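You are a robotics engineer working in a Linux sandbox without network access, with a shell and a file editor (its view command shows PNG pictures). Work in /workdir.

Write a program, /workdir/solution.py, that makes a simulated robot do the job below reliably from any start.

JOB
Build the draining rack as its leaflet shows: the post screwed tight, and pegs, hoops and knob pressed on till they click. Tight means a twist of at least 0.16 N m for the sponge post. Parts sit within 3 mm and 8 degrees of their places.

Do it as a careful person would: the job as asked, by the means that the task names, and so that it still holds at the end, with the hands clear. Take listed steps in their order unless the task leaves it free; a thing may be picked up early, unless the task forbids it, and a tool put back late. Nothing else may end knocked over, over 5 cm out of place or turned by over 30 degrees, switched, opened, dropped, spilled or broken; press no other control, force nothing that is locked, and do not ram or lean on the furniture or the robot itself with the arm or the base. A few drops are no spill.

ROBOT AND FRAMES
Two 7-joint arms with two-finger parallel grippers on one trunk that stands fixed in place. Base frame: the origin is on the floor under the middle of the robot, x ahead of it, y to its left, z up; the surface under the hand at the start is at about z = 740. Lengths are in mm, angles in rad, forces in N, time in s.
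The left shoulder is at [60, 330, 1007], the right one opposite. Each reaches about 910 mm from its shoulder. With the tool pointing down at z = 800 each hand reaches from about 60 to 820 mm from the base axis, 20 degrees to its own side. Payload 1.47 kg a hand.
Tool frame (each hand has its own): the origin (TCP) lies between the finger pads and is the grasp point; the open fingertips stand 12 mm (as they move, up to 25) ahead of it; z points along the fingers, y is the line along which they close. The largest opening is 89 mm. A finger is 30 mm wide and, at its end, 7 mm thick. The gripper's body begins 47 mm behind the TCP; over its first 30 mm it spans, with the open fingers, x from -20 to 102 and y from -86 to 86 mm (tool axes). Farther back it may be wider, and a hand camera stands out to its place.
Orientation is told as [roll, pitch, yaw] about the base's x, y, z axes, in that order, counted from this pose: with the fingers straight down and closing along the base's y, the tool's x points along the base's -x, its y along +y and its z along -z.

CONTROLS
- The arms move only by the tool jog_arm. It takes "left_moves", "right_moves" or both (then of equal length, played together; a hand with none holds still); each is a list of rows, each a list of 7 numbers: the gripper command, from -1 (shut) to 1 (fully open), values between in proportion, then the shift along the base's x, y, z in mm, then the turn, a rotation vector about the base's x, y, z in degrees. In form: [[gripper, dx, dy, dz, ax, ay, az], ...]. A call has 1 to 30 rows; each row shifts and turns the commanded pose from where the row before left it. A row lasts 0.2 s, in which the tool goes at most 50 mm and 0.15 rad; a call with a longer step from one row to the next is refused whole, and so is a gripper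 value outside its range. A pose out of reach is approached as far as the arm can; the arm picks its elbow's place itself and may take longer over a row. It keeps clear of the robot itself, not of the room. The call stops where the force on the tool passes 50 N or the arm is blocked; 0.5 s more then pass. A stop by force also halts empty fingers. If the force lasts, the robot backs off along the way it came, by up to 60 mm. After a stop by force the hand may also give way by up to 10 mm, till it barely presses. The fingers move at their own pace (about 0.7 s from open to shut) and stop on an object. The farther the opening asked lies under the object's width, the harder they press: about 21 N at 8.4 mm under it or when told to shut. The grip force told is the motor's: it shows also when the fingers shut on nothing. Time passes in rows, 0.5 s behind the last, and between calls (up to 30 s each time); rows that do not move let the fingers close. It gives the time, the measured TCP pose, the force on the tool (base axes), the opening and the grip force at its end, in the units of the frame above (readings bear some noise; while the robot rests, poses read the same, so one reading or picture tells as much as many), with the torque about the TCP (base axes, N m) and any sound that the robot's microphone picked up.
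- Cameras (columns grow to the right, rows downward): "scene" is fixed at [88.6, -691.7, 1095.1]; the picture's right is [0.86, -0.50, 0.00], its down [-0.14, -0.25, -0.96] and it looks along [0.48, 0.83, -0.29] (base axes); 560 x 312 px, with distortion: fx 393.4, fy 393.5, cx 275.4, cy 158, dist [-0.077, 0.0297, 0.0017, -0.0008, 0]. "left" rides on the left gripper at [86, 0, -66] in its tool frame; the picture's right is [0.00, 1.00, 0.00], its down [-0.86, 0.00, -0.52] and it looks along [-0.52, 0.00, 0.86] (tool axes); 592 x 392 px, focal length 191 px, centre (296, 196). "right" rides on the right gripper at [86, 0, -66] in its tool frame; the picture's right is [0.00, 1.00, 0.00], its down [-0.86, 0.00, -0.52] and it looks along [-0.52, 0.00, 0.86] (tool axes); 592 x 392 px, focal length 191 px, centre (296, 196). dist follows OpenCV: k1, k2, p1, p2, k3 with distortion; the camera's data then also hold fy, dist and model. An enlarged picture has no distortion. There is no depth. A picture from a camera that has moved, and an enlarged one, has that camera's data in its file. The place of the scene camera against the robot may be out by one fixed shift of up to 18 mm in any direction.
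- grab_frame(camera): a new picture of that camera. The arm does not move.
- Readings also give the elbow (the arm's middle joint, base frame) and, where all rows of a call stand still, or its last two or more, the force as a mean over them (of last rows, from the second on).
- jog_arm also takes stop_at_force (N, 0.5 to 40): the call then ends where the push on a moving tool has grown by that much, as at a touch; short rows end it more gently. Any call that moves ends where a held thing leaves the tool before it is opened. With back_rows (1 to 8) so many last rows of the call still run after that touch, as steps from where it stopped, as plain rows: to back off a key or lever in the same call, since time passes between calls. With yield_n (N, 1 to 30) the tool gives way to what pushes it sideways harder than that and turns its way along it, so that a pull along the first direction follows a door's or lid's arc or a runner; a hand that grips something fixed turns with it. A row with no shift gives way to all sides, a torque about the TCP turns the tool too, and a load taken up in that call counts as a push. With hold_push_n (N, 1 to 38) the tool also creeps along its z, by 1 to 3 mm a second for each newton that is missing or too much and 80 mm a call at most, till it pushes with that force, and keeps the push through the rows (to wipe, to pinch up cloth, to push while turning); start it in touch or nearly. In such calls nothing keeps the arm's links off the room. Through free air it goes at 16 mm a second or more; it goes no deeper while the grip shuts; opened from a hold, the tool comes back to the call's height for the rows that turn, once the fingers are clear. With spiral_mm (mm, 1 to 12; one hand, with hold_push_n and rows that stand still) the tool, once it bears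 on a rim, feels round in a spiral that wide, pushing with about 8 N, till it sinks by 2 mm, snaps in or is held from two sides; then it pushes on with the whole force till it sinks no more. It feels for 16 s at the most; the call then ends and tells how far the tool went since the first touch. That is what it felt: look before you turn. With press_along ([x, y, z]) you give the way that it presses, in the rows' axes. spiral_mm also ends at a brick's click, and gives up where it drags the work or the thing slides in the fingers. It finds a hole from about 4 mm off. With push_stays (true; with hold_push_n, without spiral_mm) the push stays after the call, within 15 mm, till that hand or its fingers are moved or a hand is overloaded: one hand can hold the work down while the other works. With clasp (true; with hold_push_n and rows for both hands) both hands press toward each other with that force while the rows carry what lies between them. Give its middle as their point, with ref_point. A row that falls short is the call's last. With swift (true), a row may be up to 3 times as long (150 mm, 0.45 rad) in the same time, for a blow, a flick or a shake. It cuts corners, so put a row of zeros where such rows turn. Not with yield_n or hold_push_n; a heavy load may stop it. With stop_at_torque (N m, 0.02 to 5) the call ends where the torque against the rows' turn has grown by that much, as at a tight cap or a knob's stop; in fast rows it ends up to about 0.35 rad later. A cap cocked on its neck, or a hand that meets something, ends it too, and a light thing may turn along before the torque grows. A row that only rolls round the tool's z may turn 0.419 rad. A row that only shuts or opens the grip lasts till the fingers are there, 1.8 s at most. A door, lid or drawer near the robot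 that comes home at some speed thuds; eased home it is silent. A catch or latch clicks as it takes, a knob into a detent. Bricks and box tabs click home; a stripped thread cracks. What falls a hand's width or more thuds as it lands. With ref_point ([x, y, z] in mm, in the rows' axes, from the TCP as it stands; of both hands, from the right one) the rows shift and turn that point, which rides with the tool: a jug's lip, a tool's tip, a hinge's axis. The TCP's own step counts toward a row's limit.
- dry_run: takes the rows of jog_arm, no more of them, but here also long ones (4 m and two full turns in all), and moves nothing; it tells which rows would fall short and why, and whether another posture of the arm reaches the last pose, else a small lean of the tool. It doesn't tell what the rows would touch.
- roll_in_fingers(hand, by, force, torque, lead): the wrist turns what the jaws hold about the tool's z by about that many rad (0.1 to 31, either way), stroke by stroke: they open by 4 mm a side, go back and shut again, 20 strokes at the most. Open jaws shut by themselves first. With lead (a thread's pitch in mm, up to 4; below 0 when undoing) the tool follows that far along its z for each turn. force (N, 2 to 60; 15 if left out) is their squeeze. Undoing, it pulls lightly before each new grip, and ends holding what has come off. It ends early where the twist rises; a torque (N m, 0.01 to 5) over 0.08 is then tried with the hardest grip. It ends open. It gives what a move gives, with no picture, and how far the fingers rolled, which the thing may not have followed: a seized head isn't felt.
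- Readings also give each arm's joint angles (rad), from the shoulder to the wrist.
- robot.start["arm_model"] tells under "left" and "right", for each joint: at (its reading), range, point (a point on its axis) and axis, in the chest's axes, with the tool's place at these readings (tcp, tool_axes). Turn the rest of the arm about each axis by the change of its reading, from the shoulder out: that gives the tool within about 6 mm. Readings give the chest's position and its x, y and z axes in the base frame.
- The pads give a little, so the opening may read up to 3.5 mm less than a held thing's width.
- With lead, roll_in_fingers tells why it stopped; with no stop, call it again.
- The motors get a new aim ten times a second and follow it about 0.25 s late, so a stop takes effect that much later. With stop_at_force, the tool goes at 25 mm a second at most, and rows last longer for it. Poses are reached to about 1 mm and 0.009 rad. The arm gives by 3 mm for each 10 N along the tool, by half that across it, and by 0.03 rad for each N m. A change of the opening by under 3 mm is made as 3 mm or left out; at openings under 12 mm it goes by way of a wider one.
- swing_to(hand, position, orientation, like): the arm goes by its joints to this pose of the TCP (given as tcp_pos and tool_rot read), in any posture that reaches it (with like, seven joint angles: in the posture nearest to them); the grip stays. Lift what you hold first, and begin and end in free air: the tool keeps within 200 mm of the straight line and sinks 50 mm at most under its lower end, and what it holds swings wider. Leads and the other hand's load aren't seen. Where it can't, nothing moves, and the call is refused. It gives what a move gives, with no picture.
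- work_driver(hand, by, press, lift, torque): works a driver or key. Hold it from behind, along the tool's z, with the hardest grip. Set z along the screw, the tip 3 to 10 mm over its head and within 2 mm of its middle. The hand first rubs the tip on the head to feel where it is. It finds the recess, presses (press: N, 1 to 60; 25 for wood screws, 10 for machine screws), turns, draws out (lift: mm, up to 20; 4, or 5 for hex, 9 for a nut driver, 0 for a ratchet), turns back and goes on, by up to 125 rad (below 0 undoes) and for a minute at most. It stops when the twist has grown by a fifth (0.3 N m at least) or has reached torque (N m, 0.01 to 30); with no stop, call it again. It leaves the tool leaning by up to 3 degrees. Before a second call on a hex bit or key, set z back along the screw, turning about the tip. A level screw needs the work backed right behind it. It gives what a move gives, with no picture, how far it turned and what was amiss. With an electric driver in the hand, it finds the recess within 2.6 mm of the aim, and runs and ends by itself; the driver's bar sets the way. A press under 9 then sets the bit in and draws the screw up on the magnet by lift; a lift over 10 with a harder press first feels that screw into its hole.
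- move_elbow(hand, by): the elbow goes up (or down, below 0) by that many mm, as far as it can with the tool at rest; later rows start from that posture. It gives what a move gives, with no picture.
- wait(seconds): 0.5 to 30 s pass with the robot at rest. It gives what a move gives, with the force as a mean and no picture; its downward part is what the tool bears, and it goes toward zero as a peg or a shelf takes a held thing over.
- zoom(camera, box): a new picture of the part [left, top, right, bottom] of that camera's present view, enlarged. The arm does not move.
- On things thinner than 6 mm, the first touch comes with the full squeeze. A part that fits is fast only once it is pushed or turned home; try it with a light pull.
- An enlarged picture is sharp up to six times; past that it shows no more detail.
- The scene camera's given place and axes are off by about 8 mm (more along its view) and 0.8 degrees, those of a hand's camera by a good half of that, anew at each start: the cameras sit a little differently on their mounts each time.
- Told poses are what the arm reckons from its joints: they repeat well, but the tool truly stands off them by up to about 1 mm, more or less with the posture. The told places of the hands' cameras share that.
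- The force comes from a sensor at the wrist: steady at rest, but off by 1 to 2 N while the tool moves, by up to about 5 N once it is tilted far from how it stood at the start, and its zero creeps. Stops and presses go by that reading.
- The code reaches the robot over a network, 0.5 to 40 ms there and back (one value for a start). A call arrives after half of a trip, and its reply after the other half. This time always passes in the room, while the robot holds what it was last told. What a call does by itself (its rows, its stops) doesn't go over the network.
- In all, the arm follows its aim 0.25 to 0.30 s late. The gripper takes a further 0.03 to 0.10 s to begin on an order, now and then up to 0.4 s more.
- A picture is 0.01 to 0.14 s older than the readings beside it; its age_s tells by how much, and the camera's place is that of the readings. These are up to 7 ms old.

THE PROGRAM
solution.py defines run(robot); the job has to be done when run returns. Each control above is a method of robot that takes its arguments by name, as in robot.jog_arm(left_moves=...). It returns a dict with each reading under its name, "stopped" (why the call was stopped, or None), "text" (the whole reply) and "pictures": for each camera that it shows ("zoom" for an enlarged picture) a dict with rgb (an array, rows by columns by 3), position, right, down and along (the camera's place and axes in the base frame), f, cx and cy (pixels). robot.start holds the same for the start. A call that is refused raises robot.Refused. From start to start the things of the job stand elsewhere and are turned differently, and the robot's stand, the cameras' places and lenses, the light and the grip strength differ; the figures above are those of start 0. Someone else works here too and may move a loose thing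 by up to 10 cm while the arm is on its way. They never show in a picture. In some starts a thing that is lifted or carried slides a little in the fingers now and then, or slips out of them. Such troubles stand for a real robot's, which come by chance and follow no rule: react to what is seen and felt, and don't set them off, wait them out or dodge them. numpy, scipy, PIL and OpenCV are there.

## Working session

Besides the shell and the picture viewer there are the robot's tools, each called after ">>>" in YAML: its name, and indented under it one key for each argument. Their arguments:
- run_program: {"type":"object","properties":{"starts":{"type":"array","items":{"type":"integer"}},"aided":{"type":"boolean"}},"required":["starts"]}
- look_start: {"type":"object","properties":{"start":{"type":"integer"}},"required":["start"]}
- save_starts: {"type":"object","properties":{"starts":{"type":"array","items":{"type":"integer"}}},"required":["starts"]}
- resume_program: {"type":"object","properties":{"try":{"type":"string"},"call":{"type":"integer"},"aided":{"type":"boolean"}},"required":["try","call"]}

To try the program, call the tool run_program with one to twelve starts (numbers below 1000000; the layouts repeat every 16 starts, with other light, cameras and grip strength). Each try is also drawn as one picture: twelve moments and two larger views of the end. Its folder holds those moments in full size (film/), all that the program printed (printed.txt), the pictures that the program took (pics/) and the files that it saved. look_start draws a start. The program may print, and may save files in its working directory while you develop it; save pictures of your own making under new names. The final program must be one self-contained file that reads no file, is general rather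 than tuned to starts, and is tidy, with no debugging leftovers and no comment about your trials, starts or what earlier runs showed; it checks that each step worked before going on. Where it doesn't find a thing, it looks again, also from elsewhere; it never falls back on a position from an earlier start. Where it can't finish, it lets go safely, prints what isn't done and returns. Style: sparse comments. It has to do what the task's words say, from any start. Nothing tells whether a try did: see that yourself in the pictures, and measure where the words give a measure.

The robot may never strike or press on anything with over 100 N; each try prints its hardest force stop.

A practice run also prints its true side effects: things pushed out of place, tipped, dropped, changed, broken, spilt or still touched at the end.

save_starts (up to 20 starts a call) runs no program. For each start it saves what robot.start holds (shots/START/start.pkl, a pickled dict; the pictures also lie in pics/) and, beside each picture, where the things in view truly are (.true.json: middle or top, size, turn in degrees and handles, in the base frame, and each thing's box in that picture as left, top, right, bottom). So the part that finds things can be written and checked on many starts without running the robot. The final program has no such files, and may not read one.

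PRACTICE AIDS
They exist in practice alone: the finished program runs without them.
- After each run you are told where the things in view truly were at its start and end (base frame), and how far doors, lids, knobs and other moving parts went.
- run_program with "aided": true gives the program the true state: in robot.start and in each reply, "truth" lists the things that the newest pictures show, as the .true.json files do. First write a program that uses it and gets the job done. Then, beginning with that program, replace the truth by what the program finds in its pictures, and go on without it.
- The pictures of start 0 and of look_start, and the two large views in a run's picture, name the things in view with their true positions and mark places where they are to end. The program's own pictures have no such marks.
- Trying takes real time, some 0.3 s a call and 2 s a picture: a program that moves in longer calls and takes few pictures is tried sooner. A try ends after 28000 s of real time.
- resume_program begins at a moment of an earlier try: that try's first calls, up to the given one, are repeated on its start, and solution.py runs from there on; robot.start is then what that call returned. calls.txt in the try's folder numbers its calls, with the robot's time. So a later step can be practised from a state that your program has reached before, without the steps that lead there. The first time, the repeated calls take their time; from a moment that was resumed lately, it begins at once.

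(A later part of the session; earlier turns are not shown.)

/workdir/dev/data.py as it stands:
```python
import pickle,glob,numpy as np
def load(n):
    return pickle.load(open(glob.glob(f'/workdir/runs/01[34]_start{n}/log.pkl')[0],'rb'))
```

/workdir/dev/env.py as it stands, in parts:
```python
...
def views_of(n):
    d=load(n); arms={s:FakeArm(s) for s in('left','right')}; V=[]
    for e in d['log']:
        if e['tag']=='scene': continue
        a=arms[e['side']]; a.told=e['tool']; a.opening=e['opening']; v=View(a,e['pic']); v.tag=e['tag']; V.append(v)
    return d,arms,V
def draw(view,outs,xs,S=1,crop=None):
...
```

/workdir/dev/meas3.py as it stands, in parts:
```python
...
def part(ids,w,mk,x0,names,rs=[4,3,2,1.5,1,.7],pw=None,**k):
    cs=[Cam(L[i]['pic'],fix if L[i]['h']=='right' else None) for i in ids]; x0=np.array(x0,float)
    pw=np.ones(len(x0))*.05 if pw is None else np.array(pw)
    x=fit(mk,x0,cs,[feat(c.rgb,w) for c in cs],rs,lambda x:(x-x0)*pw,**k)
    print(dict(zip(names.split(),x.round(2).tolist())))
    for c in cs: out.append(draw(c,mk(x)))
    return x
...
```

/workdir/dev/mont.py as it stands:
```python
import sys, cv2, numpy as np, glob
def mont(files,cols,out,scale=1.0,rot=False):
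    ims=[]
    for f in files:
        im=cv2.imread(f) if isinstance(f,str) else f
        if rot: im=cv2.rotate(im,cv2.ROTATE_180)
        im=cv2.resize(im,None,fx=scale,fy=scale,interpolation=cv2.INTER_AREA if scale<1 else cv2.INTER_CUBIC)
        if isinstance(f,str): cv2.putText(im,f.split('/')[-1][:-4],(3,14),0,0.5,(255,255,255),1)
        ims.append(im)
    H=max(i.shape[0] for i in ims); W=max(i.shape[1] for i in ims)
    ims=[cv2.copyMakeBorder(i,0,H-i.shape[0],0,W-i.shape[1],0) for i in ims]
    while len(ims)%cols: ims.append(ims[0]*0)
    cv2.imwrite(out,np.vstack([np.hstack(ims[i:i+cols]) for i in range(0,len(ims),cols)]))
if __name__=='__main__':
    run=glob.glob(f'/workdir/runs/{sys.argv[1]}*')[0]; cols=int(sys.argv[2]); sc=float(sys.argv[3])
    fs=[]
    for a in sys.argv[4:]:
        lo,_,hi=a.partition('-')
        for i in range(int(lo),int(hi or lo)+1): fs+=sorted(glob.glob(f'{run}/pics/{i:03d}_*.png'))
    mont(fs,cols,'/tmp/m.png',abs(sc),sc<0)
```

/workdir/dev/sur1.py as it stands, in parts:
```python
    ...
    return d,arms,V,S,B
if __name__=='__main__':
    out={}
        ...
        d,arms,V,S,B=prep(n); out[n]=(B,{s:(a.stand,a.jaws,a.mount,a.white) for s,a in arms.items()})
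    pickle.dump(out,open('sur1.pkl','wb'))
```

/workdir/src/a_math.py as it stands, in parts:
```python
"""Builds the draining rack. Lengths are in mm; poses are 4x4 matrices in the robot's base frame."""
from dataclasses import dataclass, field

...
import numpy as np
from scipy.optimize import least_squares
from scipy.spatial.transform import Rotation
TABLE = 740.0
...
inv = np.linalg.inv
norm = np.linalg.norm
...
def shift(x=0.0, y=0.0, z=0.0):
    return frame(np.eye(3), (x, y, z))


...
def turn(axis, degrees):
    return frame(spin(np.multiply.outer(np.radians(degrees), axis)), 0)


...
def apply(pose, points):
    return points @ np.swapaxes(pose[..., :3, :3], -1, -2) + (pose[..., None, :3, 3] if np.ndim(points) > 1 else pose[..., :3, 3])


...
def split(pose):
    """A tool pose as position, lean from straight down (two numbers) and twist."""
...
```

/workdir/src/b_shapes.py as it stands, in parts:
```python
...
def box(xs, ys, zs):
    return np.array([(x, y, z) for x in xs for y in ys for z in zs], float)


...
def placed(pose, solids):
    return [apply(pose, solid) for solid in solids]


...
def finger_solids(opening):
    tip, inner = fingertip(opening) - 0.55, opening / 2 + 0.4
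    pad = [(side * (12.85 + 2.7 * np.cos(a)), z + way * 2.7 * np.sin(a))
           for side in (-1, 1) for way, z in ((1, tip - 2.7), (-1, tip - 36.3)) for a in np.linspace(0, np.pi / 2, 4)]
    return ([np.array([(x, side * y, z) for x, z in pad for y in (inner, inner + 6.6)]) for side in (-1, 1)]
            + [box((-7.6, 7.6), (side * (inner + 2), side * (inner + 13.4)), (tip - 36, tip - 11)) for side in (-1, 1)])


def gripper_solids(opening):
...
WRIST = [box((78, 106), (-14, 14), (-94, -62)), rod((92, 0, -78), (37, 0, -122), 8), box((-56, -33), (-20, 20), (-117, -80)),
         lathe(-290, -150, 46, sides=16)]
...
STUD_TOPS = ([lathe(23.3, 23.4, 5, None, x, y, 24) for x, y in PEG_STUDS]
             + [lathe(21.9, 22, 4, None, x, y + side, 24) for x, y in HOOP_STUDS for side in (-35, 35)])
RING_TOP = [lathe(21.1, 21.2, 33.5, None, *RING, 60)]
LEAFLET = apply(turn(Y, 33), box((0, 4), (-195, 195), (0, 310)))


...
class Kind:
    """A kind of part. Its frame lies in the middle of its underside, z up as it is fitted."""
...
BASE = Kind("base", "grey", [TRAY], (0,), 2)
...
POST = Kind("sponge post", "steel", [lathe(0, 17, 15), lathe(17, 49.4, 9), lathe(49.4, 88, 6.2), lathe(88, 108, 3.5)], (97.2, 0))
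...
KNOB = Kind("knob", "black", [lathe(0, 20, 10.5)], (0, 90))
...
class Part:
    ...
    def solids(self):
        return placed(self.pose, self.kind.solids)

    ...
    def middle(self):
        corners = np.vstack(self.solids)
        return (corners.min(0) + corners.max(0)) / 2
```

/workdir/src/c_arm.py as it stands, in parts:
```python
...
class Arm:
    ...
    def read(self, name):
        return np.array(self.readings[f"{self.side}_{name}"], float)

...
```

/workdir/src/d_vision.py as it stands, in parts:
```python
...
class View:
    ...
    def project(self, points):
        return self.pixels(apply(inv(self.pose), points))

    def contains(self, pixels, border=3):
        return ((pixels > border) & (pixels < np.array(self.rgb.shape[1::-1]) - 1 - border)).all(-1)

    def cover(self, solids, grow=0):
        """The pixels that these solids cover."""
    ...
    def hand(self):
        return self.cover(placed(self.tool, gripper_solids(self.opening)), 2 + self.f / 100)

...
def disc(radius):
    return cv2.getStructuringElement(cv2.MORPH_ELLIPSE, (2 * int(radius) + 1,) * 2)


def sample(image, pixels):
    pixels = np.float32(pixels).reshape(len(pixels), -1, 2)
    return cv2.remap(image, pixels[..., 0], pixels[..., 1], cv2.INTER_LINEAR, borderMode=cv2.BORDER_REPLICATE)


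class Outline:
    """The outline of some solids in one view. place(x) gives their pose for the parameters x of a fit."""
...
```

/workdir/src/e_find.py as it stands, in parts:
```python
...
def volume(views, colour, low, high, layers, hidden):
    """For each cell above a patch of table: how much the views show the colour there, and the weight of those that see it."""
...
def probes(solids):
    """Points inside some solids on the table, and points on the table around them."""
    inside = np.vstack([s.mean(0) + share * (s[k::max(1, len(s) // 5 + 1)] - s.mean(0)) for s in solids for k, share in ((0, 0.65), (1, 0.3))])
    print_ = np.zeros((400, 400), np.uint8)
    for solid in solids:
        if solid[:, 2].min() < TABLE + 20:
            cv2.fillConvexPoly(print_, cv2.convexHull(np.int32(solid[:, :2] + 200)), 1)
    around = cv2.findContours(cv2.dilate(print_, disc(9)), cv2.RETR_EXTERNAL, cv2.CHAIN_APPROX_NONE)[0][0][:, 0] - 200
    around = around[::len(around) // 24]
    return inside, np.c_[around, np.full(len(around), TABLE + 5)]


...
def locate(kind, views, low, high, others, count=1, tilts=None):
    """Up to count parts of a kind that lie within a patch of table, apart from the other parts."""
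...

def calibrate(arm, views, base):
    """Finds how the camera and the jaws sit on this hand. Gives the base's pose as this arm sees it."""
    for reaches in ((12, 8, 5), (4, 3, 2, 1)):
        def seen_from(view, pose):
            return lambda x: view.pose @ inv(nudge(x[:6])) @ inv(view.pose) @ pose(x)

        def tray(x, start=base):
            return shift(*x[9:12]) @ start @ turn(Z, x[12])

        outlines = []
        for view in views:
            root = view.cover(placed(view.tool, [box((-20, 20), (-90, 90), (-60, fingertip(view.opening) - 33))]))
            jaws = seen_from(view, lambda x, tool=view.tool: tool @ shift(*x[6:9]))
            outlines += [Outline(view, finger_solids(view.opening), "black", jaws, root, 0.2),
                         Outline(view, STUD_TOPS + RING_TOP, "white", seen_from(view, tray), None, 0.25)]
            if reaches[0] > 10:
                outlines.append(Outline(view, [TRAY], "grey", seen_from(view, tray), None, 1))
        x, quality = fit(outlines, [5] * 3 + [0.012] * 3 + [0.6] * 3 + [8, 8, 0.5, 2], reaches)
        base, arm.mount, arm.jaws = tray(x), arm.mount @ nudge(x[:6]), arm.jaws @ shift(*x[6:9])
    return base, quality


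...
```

View /tmp/m.png

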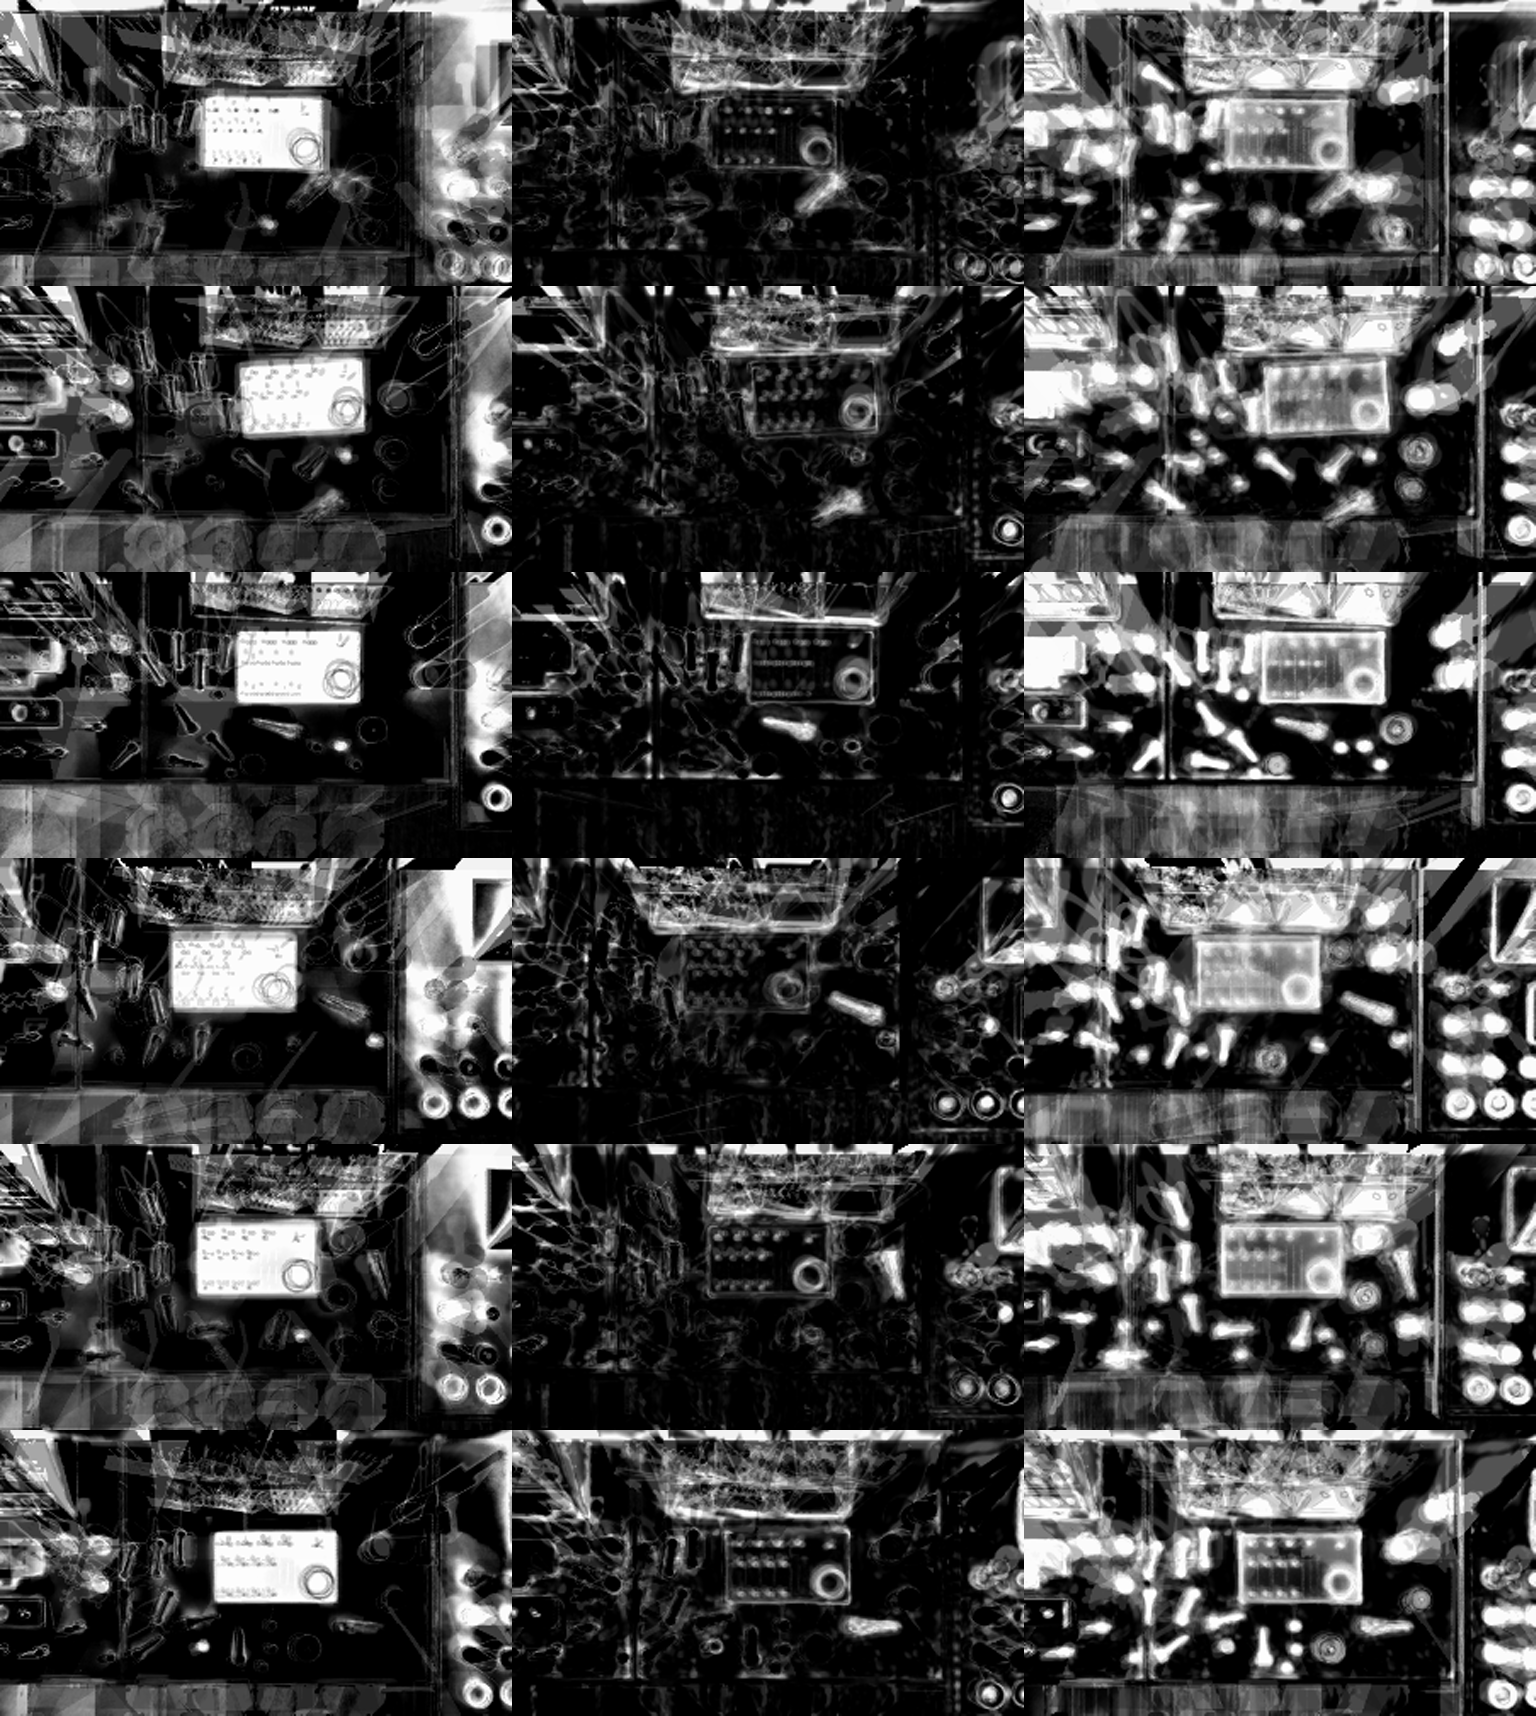

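```bash
cd /workdir/src; python3 - <<'E'
s=open('e_find.py').read()
s=s.replace("""    inside = np.vstack([s.mean(0) + share * (s[k::max(1, len(s) // 5 + 1)] - s.mean(0)) for s in solids for k, share in ((0, 0.65), (1, 0.3))])
""","""    shares = (0.94, 0.8) if np.ptp(solids[0]. T[0]) > 200 else (0.65, 0.3)
    inside = np.vstack([s.mean(0) + share * (s[::len(s) // 10 * 2 + 1] - s.mean(0)) for s in solids for share in shares])
""".replace("]. T[0]","][:, 0]"))
open('e_find.py','w').write(s)
E
cd ../dev; python3 sur1.py
cat > sur2.py <<'E'
from env import *
cal=pickle.load(open('sur1.pkl','rb'))
def setup(n):
    d,arms,V=views_of(n); B,c=cal[n]
    for s,a in arms.items(): a.stand,a.jaws,a.mount,a.white=c[s]
    return d,arms,V,[v for v in V if v.tag in('survey','start')],B
if __name__=='__main__':
  out={}
  for n in [int(a) for a in sys.argv[1:]] or range(16,32):
    d,arms,V,S,B=setup(n); parts=[Part(BASE,B)]; t0=time.time(); s=''
    for kind,c in KIT.items():
        f=locate(kind,S,B[:2,3]-(330,480),B[:2,3]+(260,480),parts,c); parts+=f[:c]
        T=np.array([t['centre'] for t in d['truth'] if t['name']==kind.name])
        err=max([min(norm(p.middle[:2]-t[:2]) for p in f[:c]) for t in T],default=0) if f else 99
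        s+=f" {kind.name.split()[-1][:4]} "+(f"e{err:.0f} " if err>4 else '')+("%.2f/%.2f"%min([p.score for p in f[:c]],key=sum) if len(f)>=c else 'MISS')+(" (%.2f/%.2f)"%f[c].score if len(f)>c else '')
    print(n,s.replace('0.','.'),'%.0fs'%(time.time()-t0)); out[n]=[(p.kind.name,p.pose) for p in parts]
  if len(out)==16: pickle.dump(out,open('sur2.pkl','wb'))
E
python3 sur2.py
```

```text
16 0.60 [-2.96 -2.04] 0.5 | 0.78 [-1.51 -0.24  0.28] [-0.06  0.1   0.08] [-0.01 -0.11 -0.31] [1.38 1.57 0.65] | 0.76 [ 1.45 -1.24  0.31] [-0.07 -0.14 -0.13] [-0.41 -0.39 -0.15] [1.05 1.18 1.75] 0.6 0.3
17 0.47 [-2.59  5.5 ] -0.3 | 0.80 [-0.55  1.26  0.37] [ 0.12  0.1  -0.1 ] [ 0.08 -0.24  0.16] [0.9  1.3  1.19] | 0.80 [-0.67 -0.91  0.01] [-0.11  0.03  0.03] [ 0.05  0.78 -0.4 ] [0.95 1.08 0.29] 0.6 0.3
18 0.73 [1.24 4.93] -0.0 | 0.76 [-1.18  0.72  0.04] [-0.02  0.19  0.  ] [ 0.35 -0.21 -0.12] [0.78 0.88 1.22] | 0.69 [-1.52  0.16 -0.01] [0.11 0.09 0.01] [ 0.24  0.33 -0.16] [1.68 2.22 0.99] 0.6 0.3
19 0.69 [ 2.58 -0.37] -0.0 | 0.79 [-0.58 -0.61 -0.05] [-0.03  0.1   0.1 ] [-0.18  0.3  -0.03] [0.47 0.59 1.67] | 0.73 [2.36 0.97 0.62] [ 0.11 -0.35 -0.1 ] [ 0.17 -0.39  0.01] [1.01 0.89 1.36] 0.6 0.3
20 0.62 [-0.45  2.02] 0.2 | 0.78 [-0.82  0.4   0.08] [0.05 0.1  0.05] [ 0.31 -0.21 -0.38] [0.7  0.61 1.08] | 0.81 [-1.62 -1.66 -0.19] [-0.13  0.2  -0.11] [-0.25  0.26 -0.68] [1.54 1.35 0.26] 0.6 0.3
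21 0.69 [-1.35 -4.71] 0.1 | 0.78 [-0.34  0.87 -0.34] [ 0.11 -0.06  0.02] [ 0.06 -0.26 -0.01] [0.67 1.33 1.06] | 0.78 [-0.97 -0.85 -0.87] [-0.17  0.09  0.  ] [-0.1   0.32 -0.33] [0.77 0.71 0.58] 0.6 0.3
22 0.64 [0.23 2.64] -0.2 | 0.80 [-1.    1.19 -0.78] [ 0.04  0.17 -0.04] [0.22 0.07 0.42] [0.77 1.   1.51] | 0.74 [-0.78 -1.28 -0.2 ] [-0.15  0.    0.01] [-0.08  0.67 -0.6 ] [1.05 0.88 0.77] 0.6 0.3
23 0.70 [0.22 1.51] 0.2 | 0.71 [-1.06  0.02 -0.46] [-0.08  0.08  0.  ] [-0.05  0.19 -0.06] [0.9  1.88 1.49] | 0.73 [ 1.22 -2.01  0.51] [-0.22 -0.28 -0.01] [-0.03 -0.2  -0.02] [1.17 1.31 1.33] 0.6 0.3
24 0.69 [ 2.2  -2.24] -0.1 | 0.79 [-0.12 -1.02  1.39] [-0.11  0.03  0.04] [-0.15  0.45 -0.1 ] [1.05 1.06 1.48] | 0.72 [ 0.48 -0.16 -0.23] [-0.02 -0.07 -0.06] [-0.06 -0.16 -0.29] [0.55 0.68 1.16] 0.6 0.3
25 0.56 [0.22 0.15] 0.1 | 0.72 [-1.55 -1.18 -0.1 ] [-0.24  0.16  0.19] [-0.04  0.5   0.14] [1.75 1.1  2.62] | 0.77 [ 0.4  -2.27 -0.02] [-0.29 -0.09 -0.02] [-0.36  0.11 -0.33] [1.04 0.9  1.15] 0.6 0.3
26 0.59 [3.01 0.2 ] 0.5 | 0.78 [-0.06  0.57  0.1 ] [ 0.   -0.01 -0.04] [-0.08 -0.2  -0.3 ] [0.58 0.75 1.23] | 0.73 [-1.05  0.5  -0.14] [0.05 0.08 0.1 ] [ 0.19  0.71 -0.52] [0.68 0.85 0.3 ] 0.6 0.3
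27 0.60 [ 2.23 -3.25] -0.0 | 0.73 [-1.49  0.93  0.08] [0.1  0.21 0.01] [0.21 0.33 0.23] [0.82 1.11 1.98] | 0.70 [-0.49 -1.58 -0.34] [-0.09  0.02 -0.06] [-0.28  0.26 -0.44] [1.7  1.3  0.68] 0.6 0.3
28 0.58 [ 1.63 10.73] -0.1 | 0.83 [-0.23 -0.9  -0.67] [-0.18  0.07 -0.02] [0.01 0.15 0.15] [0.97 0.49 0.76] | 0.79 [ 1.84  0.27 -0.09] [-0.01 -0.23 -0.04] [ 0.07 -0.71  0.17] [0.96 1.14 1.39] 0.6 0.3
29 0.62 [-3.    3.35] -0.1 | 0.73 [-0.58  1.43 -1.13] [ 0.1   0.03 -0.08] [-0.47  0.28  0.09] [1.3  1.31 0.73] | 0.76 [ 0.97 -1.7   0.91] [-0.19 -0.09 -0.1 ] [-0.4  -0.11 -0.37] [0.67 0.74 0.8 ] 0.6 0.3
30 0.61 [1.3  1.87] -0.2 | 0.76 [ 0.24  0.83 -0.14] [ 0.12  0.04 -0.01] [ 0.21 -0.61 -0.43] [0.68 1.15 0.98] | 0.69 [0.23 0.95 0.09] [ 0.   -0.12  0.11] [0.41 0.2  0.04] [0.76 1.31 1.17] 0.6 0.3
31 0.68 [1.1 6.1] 0.0 | 0.71 [-1.29 -0.36  0.2 ] [-0.    0.19 -0.02] [ 0.01 -0.13 -0.07] [0.74 0.91 1.23] | 0.81 [ 1.72 -1.49  0.88] [-0.05 -0.27 -0.15] [-0.21 -0.65  0.09] [1.41 1.1  2.08] 0.6 0.3
16  beak .72/.71 divi .82/.61 (.42/.18) hoop .63/.72 peg e5 .66/.58 tip .75/.48 dish .75/.66 (.52/.15) hang .93/.63 knob .77/.83 (.65/.28) post .68/.35 (.57/.44) 5s
17  beak .74/.78 (.47/.06) divi .82/.69 (.46/.26) hoop .62/.71 peg e5 MISS tip .86/.52 dish .82/.70 (.59/.12) hang .94/.63 knob .76/.96 (.51/.32) post .60/.56 (.57/.46) 5s
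18  beak .65/.52 (.48/.11) divi e5 .81/.47 (.36/.30) hoop .56/.68 peg e7 .89/.66 (.62/.05) tip .81/.30 dish .96/.59 (.56/.13) hang .90/.49 knob .88/.58 (.67/.25) post .63/.35 (.54/.43) 5s
19  beak .70/.75 (.48/.08) divi .82/.71 (.48/.32) hoop .59/.70 peg e5 .85/.74 tip .88/.55 dish .61/.80 (.47/.12) hang .92/.63 knob .88/.93 (.57/.26) post .61/.42 (.62/.37) 5s
20  beak .75/.63 (.46/.11) divi .77/.35 (.41/.23) hoop .53/.61 peg e5 .82/.71 tip .86/.37 dish .95/.65 hang .90/.52 knob .77/.73 (.72/.28) post .60/.49 (.70/.38) 5s
21  beak .77/.73 divi .83/.64 (.41/.30) hoop .57/.70 (.28/.22) peg e6 .87/.84 tip .57/.37 dish .93/.66 (.56/.13) hang .91/.52 knob .83/.76 (.55/.31) post .52/.44 (.58/.30) 5s
22  beak .72/.63 (.45/.12) divi .82/.51 (.43/.20) hoop .62/.63 peg e6 .91/.76 tip .88/.40 dish .93/.70 (.58/.08) hang .92/.62 knob .79/.85 (.61/.25) post .67/.48 (.62/.40) 5s
23  beak .77/.63 divi .79/.49 (.53/.24) hoop .54/.62 peg e5 .90/.63 (.79/.00) tip .88/.39 dish .97/.63 (.56/.08) hang .95/.57 knob .87/.76 (.51/.41) post .62/.60 (.69/.38) 5s
24  beak .75/.77 (.43/.07) divi .82/.64 (.42/.23) hoop .62/.64 peg e6 .74/.67 tip .88/.46 dish .78/.75 (.61/.11) hang .94/.59 knob .71/.89 (.54/.33) post .66/.38 (.63/.39) 5s
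25  beak .67/.55 (.41/.09) divi .85/.43 (.35/.14) hoop .54/.64 (.34/.25) peg e6 .88/.62 tip e4 .76/.33 dish .73/.63 (.55/.13) hang .86/.50 knob .87/.59 (.52/.30) post .56/.52 (.54/.41) 5s
26  beak .71/.74 (.46/.11) divi .79/.60 (.39/.17) hoop .63/.58 peg e5 .90/.70 (.64/.06) tip .83/.42 dish .92/.70 (.56/.08) hang .89/.57 knob .83/.77 (.71/.26) post .68/.53 (.71/.34) 5s
27  beak .74/.74 (.44/.05) divi .84/.57 (.35/.35) hoop .56/.64 peg e4 .87/.73 tip .86/.43 dish .96/.63 (.56/.07) hang .94/.54 knob .76/.70 (.65/.27) post .63/.31 (.54/.36) 5s
28  beak .74/.54 divi .82/.69 (.38/.09) hoop .66/.63 peg e5 .77/.62 tip .81/.49 dish .92/.75 (.55/.08) hang .92/.60 knob .76/.84 (.56/.30) post .61/.41 (.59/.36) 5s
29  beak .66/.68 (.46/.04) divi .78/.56 (.43/.28) hoop .59/.77 peg e6 .91/.74 tip .85/.43 dish .87/.77 (.57/.10) hang .93/.61 knob .86/.89 (.60/.35) post .61/.51 (.68/.31) 5s
30  beak .61/.71 (.50/.12) divi .82/.56 (.31/.26) hoop .66/.57 (.34/.19) peg e5 .84/.73 tip .84/.40 dish .93/.70 (.45/.07) hang .93/.48 knob .78/.60 (.68/.21) post .68/.40 (.61/.41) 5s
31  beak .74/.52 (.49/.05) divi .81/.44 (.34/.20) hoop .40/.63 peg e5 .89/.66 tip .82/.40 dish .96/.63 (.56/.11) hang .86/.51 knob .87/.64 (.69/.27) post .71/.32 (.60/.15) 5s
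```

```bash
cd /workdir/dev; cat > leaf1.py <<'E'
from sur2 import *
ims=[]
SH=box((0,2),(-195,195),(0,310))
for n in range(16,32):
    d,arms,V,S,B=setup(n)
    S=[v for v in V if v.tag!='fingers']
    def pl(x): return shift(B[0,3]+122+x[0],B[1,3]+x[1],740)@turn(Z,x[2])@turn(Y,33+x[3])@np.diag([1,1+x[4]/195,1+x[5]/310,1])
    outs=[Outline(v,[SH],'any',pl,None,.5) for v in S]
    x,q=fit(outs,[15,15,3,4,10,20],(25,16,10,6,4,2))
    print(n,x,'%.2f'%q,'base yaw %.1f'%np.degrees(np.arctan2(B[1,0],B[0,0])))
    if n in(16,23,28): ims+=[draw(S[i],outs,[x]*len(outs),1) for i in(1,4,5)]
mont(ims,3,'/tmp/m.png',1)
E
python3 leaf1.py
```

```text
16 [-1.89  3.79  1.1  -4.26  3.36  0.  ] 0.47 base yaw -92.0
17 [ 7.17 20.5  -1.1  -0.24 -0.35  0.  ] 0.29 base yaw -90.9
18 [ 7.   22.41 -3.23  0.67 -5.38 -0.  ] 0.34 base yaw -87.4
19 [ 6.79  6.35 -0.77 -1.85  0.75  0.  ] 0.36 base yaw -89.3
20 [12.35 18.65 -2.78 -0.54  4.16 -0.  ] 0.30 base yaw -90.9
21 [ 3.1   3.46  1.65 -4.43 10.7   0.  ] 0.40 base yaw -90.0
22 [ 7.64 23.14 -0.46  0.23  0.88 -0.  ] 0.28 base yaw -88.6
23 [  6.27  14.63   0.93   0.62 -14.77   0.  ] 0.31 base yaw -90.0
24 [17.92  8.05 -0.3  -4.84  1.79 -0.  ] 0.48 base yaw 93.0
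25 [-5.69 -2.43  0.98 -3.56  2.21 -0.  ] 0.35 base yaw -88.3
26 [ 2.75 16.14 -0.77 -1.9   6.8  -0.  ] 0.33 base yaw -90.0
27 [-13.01  18.86  -0.37  -0.9    3.87  -0.01] 0.28 base yaw -90.1
28 [23.15 13.93  0.98 -3.86  5.11  0.  ] 0.50 base yaw -85.0
29 [ 3.77 11.74  0.26 -1.94  1.24 -0.02] 0.52 base yaw -90.7
30 [  9.19  10.91   3.17  -0.15 -20.2   -0.  ] 0.20 base yaw -89.9
31 [14.67 16.69  2.43 -0.88  0.84  0.  ] 0.30 base yaw -87.7
```

View /tmp/m.png

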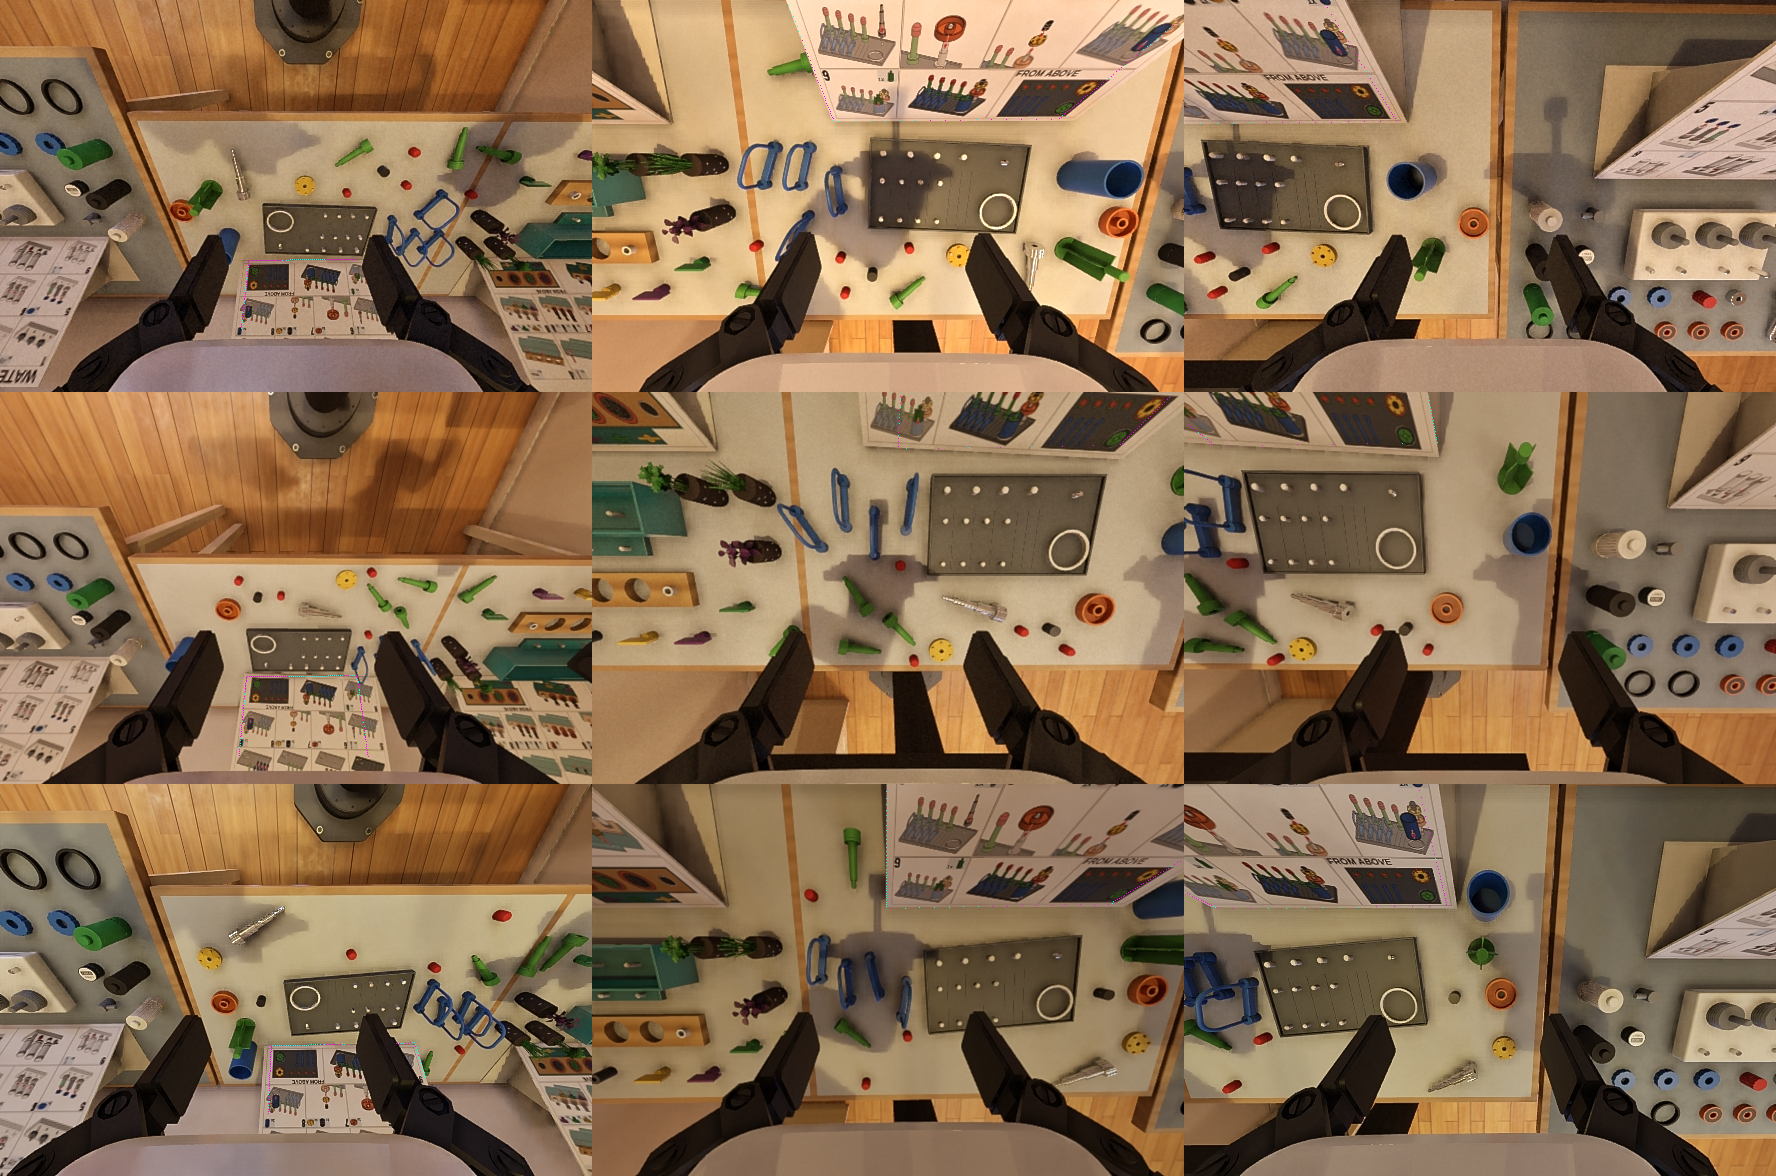

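```bash
cd /workdir/src; python3 - <<'E'
s=open('b_shapes.py').read()
s=s.replace("LEAFLET = apply(turn(Y, 33), box((0, 4), (-195, 195), (0, 310)))\n","LEAFLET_LEAN = np.radians(29)\n")
s=s.replace('''KIT = {''','''LEAFLET = Kind("leaflet", "white", [box((z * np.tan(LEAFLET_LEAN) - 4, 190), (-208, 208), (0, z + 12)) for z in range(0, 270, 12)], (0,))
KIT = {''')
open('b_shapes.py','w').write(s)
s=open('e_find.py').read()
s=s.replace('''def calibrate(''','''def find_leaflet(views, base):
    """The leaflet leans behind the base: on its plane the prints in all views fall together."""
    across, up = np.meshgrid(np.arange(-270, 271, 3.0), np.arange(3, 130, 3.0))
    sheet = np.stack([up * np.sin(LEAFLET_LEAN), across, up * np.cos(LEAFLET_LEAN)], -1)
    images = [np.dstack([np.log(view.smooth.mean(2) + 10), np.float32(view.hand() == 0)]) for view in views]

    def agreement(pose):
        prints = []
        for view, image in zip(views, images):
            pixels = view.project(apply(pose, sheet))
            light, free = np.moveaxis(sample(image, pixels), 2, 0)
            prints.append(np.tanh(10 * (light - cv2.GaussianBlur(light, (0, 0), 2))) * free * view.contains(pixels, 8))
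        return (np.sum(prints, 0) ** 2 - np.sum(np.square(prints), 0)).mean(0)

    pose = shift(base[0, 3] + 125, base[1, 3], TABLE)
    for steps in ([shift(x) for x in range(-60, 121, 4)], turn(Z, np.arange(-8, 8.1)), [shift(x) for x in range(-6, 7, 2)]):
        pose = max((pose @ step for step in steps), key=lambda pose: agreement(pose).sum())
    columns = agreement(pose)
    columns = np.convolve(np.minimum(columns, np.median(columns) / 2), np.ones(131), "same")
    return pose @ shift(y=np.mean(across[0, columns > 0.985 * columns.max()]))


def calibrate(''')
open('e_find.py','w').write(s)
E
cd ../dev; cat > leaf1.py <<'E'
from sur2 import *
ims=[]
SH=apply(turn(Y,29),box((0,2),(-200,200),(0,300)))
for n in range(16,32):
    d,arms,V,S,B=setup(n); t=time.time()
    L=find_leaflet(S,B)
    print(n,L[:2,3]-B[:2,3],'%.1f'%np.degrees(np.arctan2(L[1,0],L[0,0])),'%.1fs'%(time.time()-t))
    for i in ((4,5) if n in(16,23,24,27,28,30) else ()):
        im=S[i].rgb[...,::-1].copy(); cv2.polylines(im,[cv2.convexHull(np.int32(S[i].project(apply(L,SH))))],True,(255,0,255)); ims.append(im[:200])
mont(ims,4,'/tmp/m.png',.8)
E
python3 leaf1.py
```

```text
16 [115.05  -3.03] 1.0 0.3s
17 [107.  27.] 0.0 0.3s
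18 [113.   31.5] 0.0 0.3s
19 [104.5  28.5] 1.0 0.3s
20 [118.88  35.95] -3.0 0.3s
21 [115.13   7.46] -1.0 0.3s
22 [109.  30.] 0.0 0.3s
23 [115.81  46.53] -1.0 0.3s
24 [137.  -3.] 0.0 0.3s
25 [103.   3.] 0.0 0.3s
26 [107.   13.5] 0.0 0.3s
27 [104.01 -56.99] -1.0 0.3s
28 [141.   6.] 0.0 0.3s
29 [117.   16.5] 0.0 0.3s
30 [119.   67.5] 0.0 0.3s
31 [129.   28.5] 0.0 0.3s
```

View /tmp/m.png

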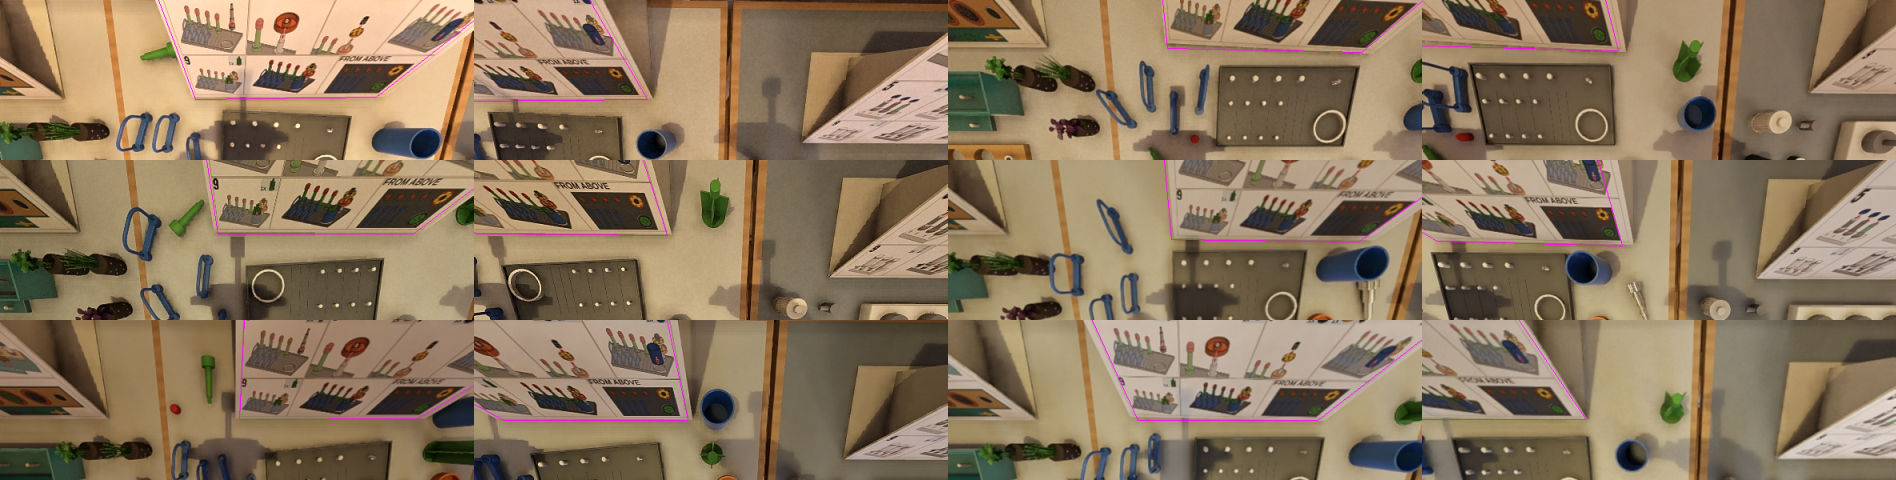

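```bash
cd /workdir/src; python3 - <<'E'
s=open('b_shapes.py').read()
s=s.replace("(-208, 208), (0, z + 12)) for z in range(0, 270, 12)","(-212, 212), (0, z + 12)) for z in range(0, 250, 12)")
open('b_shapes.py','w').write(s)
E
cat > f_terrain.py <<'E'
# ---------------------------------------------------------------- what is in the way

MAP_LOW, MAP_HIGH, MAP_STEP = np.array([200.0, -760.0]), np.array([1000.0, 760.0]), 2.0
MARGINS = (2, 5, 9, 15, 22)


def clutter_map(views, parts):
    """Heights of the things that are no part of the job: the space that no view shows to be empty."""
    solids = [solid for part in parts for solid in part.solids]
    filled, weight = volume(views, "thing", MAP_LOW, MAP_HIGH, 32, [view.hand() | view.cover(solids, 3) for view in views])
    solid = np.logical_and.accumulate(cv2.blur(np.uint8((filled > 0.8) & (weight > 1.5)).transpose(1, 2, 0) * 9, (3, 3))[..., :2] > 2, 2)[..., -1]
    full = (filled > 0.8) & (weight > 1.5) & (cv2.dilate(np.uint8(solid), disc(5)) > 0)
    heights = np.uint8((full * np.arange(1, 33)[:, None, None]).max(0) * CELL)
    return cv2.resize(heights, None, fx=CELL / MAP_STEP, fy=CELL / MAP_STEP, interpolation=cv2.INTER_NEAREST)


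def skin(solids, spacing):
    """Points spread over the faces of some solids."""
    points = []
    for solid in solids:
        for corners in solid[ConvexHull(solid).simplices]:
            count = int(norm(corners - corners[[1, 2, 0]], axis=1).max() / spacing * 1.5) + 1
            i, j = np.triu_indices(count + 1)
            points.append(np.c_[i, j - i, count - j] @ corners / count)
    points = np.vstack(points)
    points = points[np.argsort(-norm(points - points.mean(0), axis=1))]
    return points[np.unique(np.round(points / spacing), axis=0, return_index=True)[1]]


@lru_cache(None)
def hand_skin(*openings):
    """Points on the fingers and on the rest of the hand, at these openings."""
    return (skin([s for opening in openings for s in finger_solids(opening)], 4),
            skin(gripper_solids(max(openings))[4:] + WRIST, 11))


class Terrain:
    """A map of heights above the table."""

    def __init__(self, clutter, parts):
        solids = [solid for part in parts for solid in part.solids]
        solids += [solid for part in parts if part.kind is BASE for solid in placed(part.pose, STUD_TOPS + RING_TOP)]
        top = np.zeros_like(clutter)
        for solid in sorted(solids, key=lambda s: s[:, 2].max()):
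            corners = np.int32(np.round((solid[:, :2] - MAP_LOW)[:, ::-1] / MAP_STEP * 8))
            cv2.fillConvexPoly(top, cv2.convexHull(corners), int(np.clip(round(solid[:, 2].max() - TABLE), 0, 255)), shift=3)
        self.top = np.maximum(top, clutter)
        self.grown = {margin: cv2.dilate(self.top, disc(margin / MAP_STEP)) for margin in MARGINS}
        self.grown["wrist"] = cv2.dilate(self.grown[22], np.ones((43, 43), np.uint8))

    def depth(self, points, margin):
        """How far the deepest point lies under the top of whatever is within the margin of it."""
        cells = np.int32((points[..., :2] - MAP_LOW) / MAP_STEP + 0.5).clip(0, np.array(self.top.shape) - 1)
        return (self.grown[margin][cells[..., 0], cells[..., 1]] + (TABLE - points[..., 2])).max(-1)

    def crowding(self, arm, poses, openings):
        """A cost for each tool pose that grows as the room around the hand shrinks; infinite if it would touch."""
        fingers, body = (apply(poses, points) for points in hand_skin(*openings))
        cost = np.where(self.depth(arm.wrist(poses)[:, None], "wrist") < -52, 0, np.inf)
        for near, wide, price in zip(MARGINS, MARGINS[1:], (np.inf, 2.0, 0.6, 0.25)):
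            cost += np.where((self.depth(fingers, near) > -0.5) | (self.depth(body, wide) > -near - 2), price, 0)
        return cost

    def free_spots(self, near, count):
        """Places on the table with room around them, the roomiest and nearest first."""
        room = cv2.distanceTransform(np.uint8(self.top == 0), cv2.DIST_L2, 3) * MAP_STEP
        places = np.moveaxis(np.indices(room.shape), 0, -1) * MAP_STEP + MAP_LOW
        away = places - near
        score = np.where((away[..., 0] > -200) & (away[..., 0] < 60) & (abs(away[..., 1]) < 330),
                         np.minimum(room, 75) - 0.04 * norm(away + (150, 0), axis=2), -np.inf)
        spots = []
        for _ in range(count):
            spots.append(places[np.unravel_index(score.argmax(), score.shape)])
            score[norm(places - spots[-1], axis=2) < 70] = -np.inf
        return spots


E
sed -i 's/^from scipy.optimize import least_squares$/from scipy.spatial import ConvexHull/; s/^from dataclasses import dataclass, field$/from dataclasses import dataclass\nfrom functools import lru_cache/' a_math.py
cd ../dev; cat > sur2.py <<'E'
from env import *
cal=pickle.load(open('sur1.pkl','rb'))
def setup(n):
    d,arms,V=views_of(n); B,c=cal[n]
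    for s,a in arms.items(): a.stand,a.jaws,a.mount,a.white=c[s]
    return d,arms,V,[v for v in V if v.tag in('survey','start')],B
if __name__=='__main__':
  out={}; ims=[]
  for n in [int(a) for a in sys.argv[1:]] or range(16,32):
    d,arms,V,S,B=setup(n); parts=[Part(BASE,B),Part(LEAFLET,find_leaflet(S,B))]; t0=time.time(); s=''
    if n==16: print([ (inv(v.told_tool)@v.told)[:3,3] for v in V[::3]], (inv(V[0].told_tool)@V[0].told)[:3,:3].round(4).tolist())
    for kind,c in KIT.items():
        f=locate(kind,S,B[:2,3]-(330,440),B[:2,3]+(260,580),parts,c); parts+=f[:c]
        if kind in(POST,KNOB) or len(f)<c: s+=f" {kind.name.split()[-1][:4]} "+(str(f[0].middle[:2].round())+"%.2f/%.2f"%min([p.score for p in f[:c]],key=sum) if len(f)>=c else 'MISS')+(" (%s %.2f/%.2f)"%((f[c].middle[:2]-B[:2,3]).round(),*f[c].score) if len(f)>c else '')
    t1=time.time(); C=clutter_map(S,parts); t2=time.time(); T=Terrain(C,parts); t3=time.time(); sp=T.free_spots(B[:2,3],5)
    print(n,s.replace('0.','.'),'%.1f %.1f %.2f'%(t1-t0,t2-t1,t3-t2)); out[n]=([(p.kind.name,p.pose) for p in parts],C)
    im=cv2.applyColorMap(np.uint8(np.minimum(T.top*2.,255)),cv2.COLORMAP_TURBO); im[C>0]=im[C>0]//2+100
    for p in sp: cv2.circle(im,tuple(np.int32((p-MAP_LOW)/2)[::-1].tolist()),4,(255,255,255))
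    ims.append(im[::-1,::-1].copy())
  if len(out)==16: pickle.dump(out,open('sur2.pkl','wb'))
  mont(ims,4,'/tmp/m.png',.62)
E
python3 sur2.py
```

```text
[array([ 86.4,  -1. , -65.7]), array([ 84.44,  -1.1 , -66.5 ]), array([ 86.05,   1.38, -65.38]), array([ 84.63,  -0.61, -66.69]), array([ 84.39,  -0.87, -65.8 ]), array([ 87.08,  -1.47, -65.68]), array([ 86.34,  -1.12, -65.7 ])] [[0.0004, -0.8558, -0.5173], [1.0, -0.0005, 0.0017], [-0.0017, -0.5173, 0.8558]]
16  knob [463. 142.].77/.83 ([-53. 408.] .65/.28) post [ 474. -171.].57/.44 ([23. 587.] .45/.32) 5.6 0.6 0.01
17  knob [426. -3.].76/.96 ([ 35. 431.] .51/.32) post [ 499. -131.].60/.56 ([192. 51.] .49/.26) 5.6 0.6 0.01
18  knob [ 552. -213.].88/.58 ([ 37. 506.] .69/.27) post [ 431. -17.].54/.43 ([ 245. -398.] .50/.33) 5.8 0.6 0.01
19  knob [523. 142.].88/.93 ([-57. 401.] .57/.25) post [ 486. -35.].61/.42 5.5 0.5 0.01
20  knob [ 561. -265.].77/.73 ([ 6. 413.] .72/.28) post [ 711. -238.].59/.37 ([227. 574.] .51/.32) 5.8 0.6 0.01
21  knob [ 508. -332.].83/.76 ([-127. -447.] .55/.31) post [ 562. -488.].45/.64 ([173. 488.] .45/.41) 5.8 0.6 0.01
22  knob [ 461. -192.].79/.85 ([-49. 398.] .61/.25) post [ 375. -163.].67/.48 ([105. 58.] .51/.36) 5.5 0.6 0.01
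23  knob [ 542. -198.].87/.76 ([ 47. 414.] .57/.27) post [582. -48.].62/.60 ([257. 588.] .60/.40) 5.6 0.6 0.01
24  knob [ 456. -101.].71/.89 ([ 66. 415.] .54/.33) post [ 513. -358.].55/.32 ([135. 579.] .58/.28) 5.3 0.5 0.01
25  knob [42. -97.].87/.59 ([-59. 41.] .52/.30) post [ 594. -352.].56/.52 ([183. 479.] .48/.31) 5.5 0.6 0.01
26  knob [ 522. -279.].83/.77 ([ -5. 572.] .59/.42) post [ 595. -207.].68/.53 ([207. 488.] .48/.41) 5.6 0.6 0.01
27  knob [ 498. -103.].76/.70 ([ 44. 499.] .73/.36) post [ 648. -297.].63/.31 ([111. 569.] .47/.28) 5.4 0.5 0.01
28  knob [ 586. -302.].76/.84 ([-19. 416.] .56/.30) post [ 403. -289.].55/.28 ([175. 527.] .50/.25) 5.5 0.6 0.01
29  knob [ 536. -177.].86/.89 ([ 44. 424.] .60/.35) post [ 67. -338.].61/.51 ([116. 554.] .53/.36) 5.5 0.5 0.01
30  knob [441. 125.].78/.60 ([-38. 411.] .68/.21) post [ 487. -252.].61/.41 ([20. 487.] .46/.21) 5.2 0.5 0.01
31  knob [ 539. -116.].87/.64 ([ 63. 418.] .69/.27) post [897. 487.].42/.44 ([ 25. 159.] .44/.26) 5.1 0.5 0.01
```

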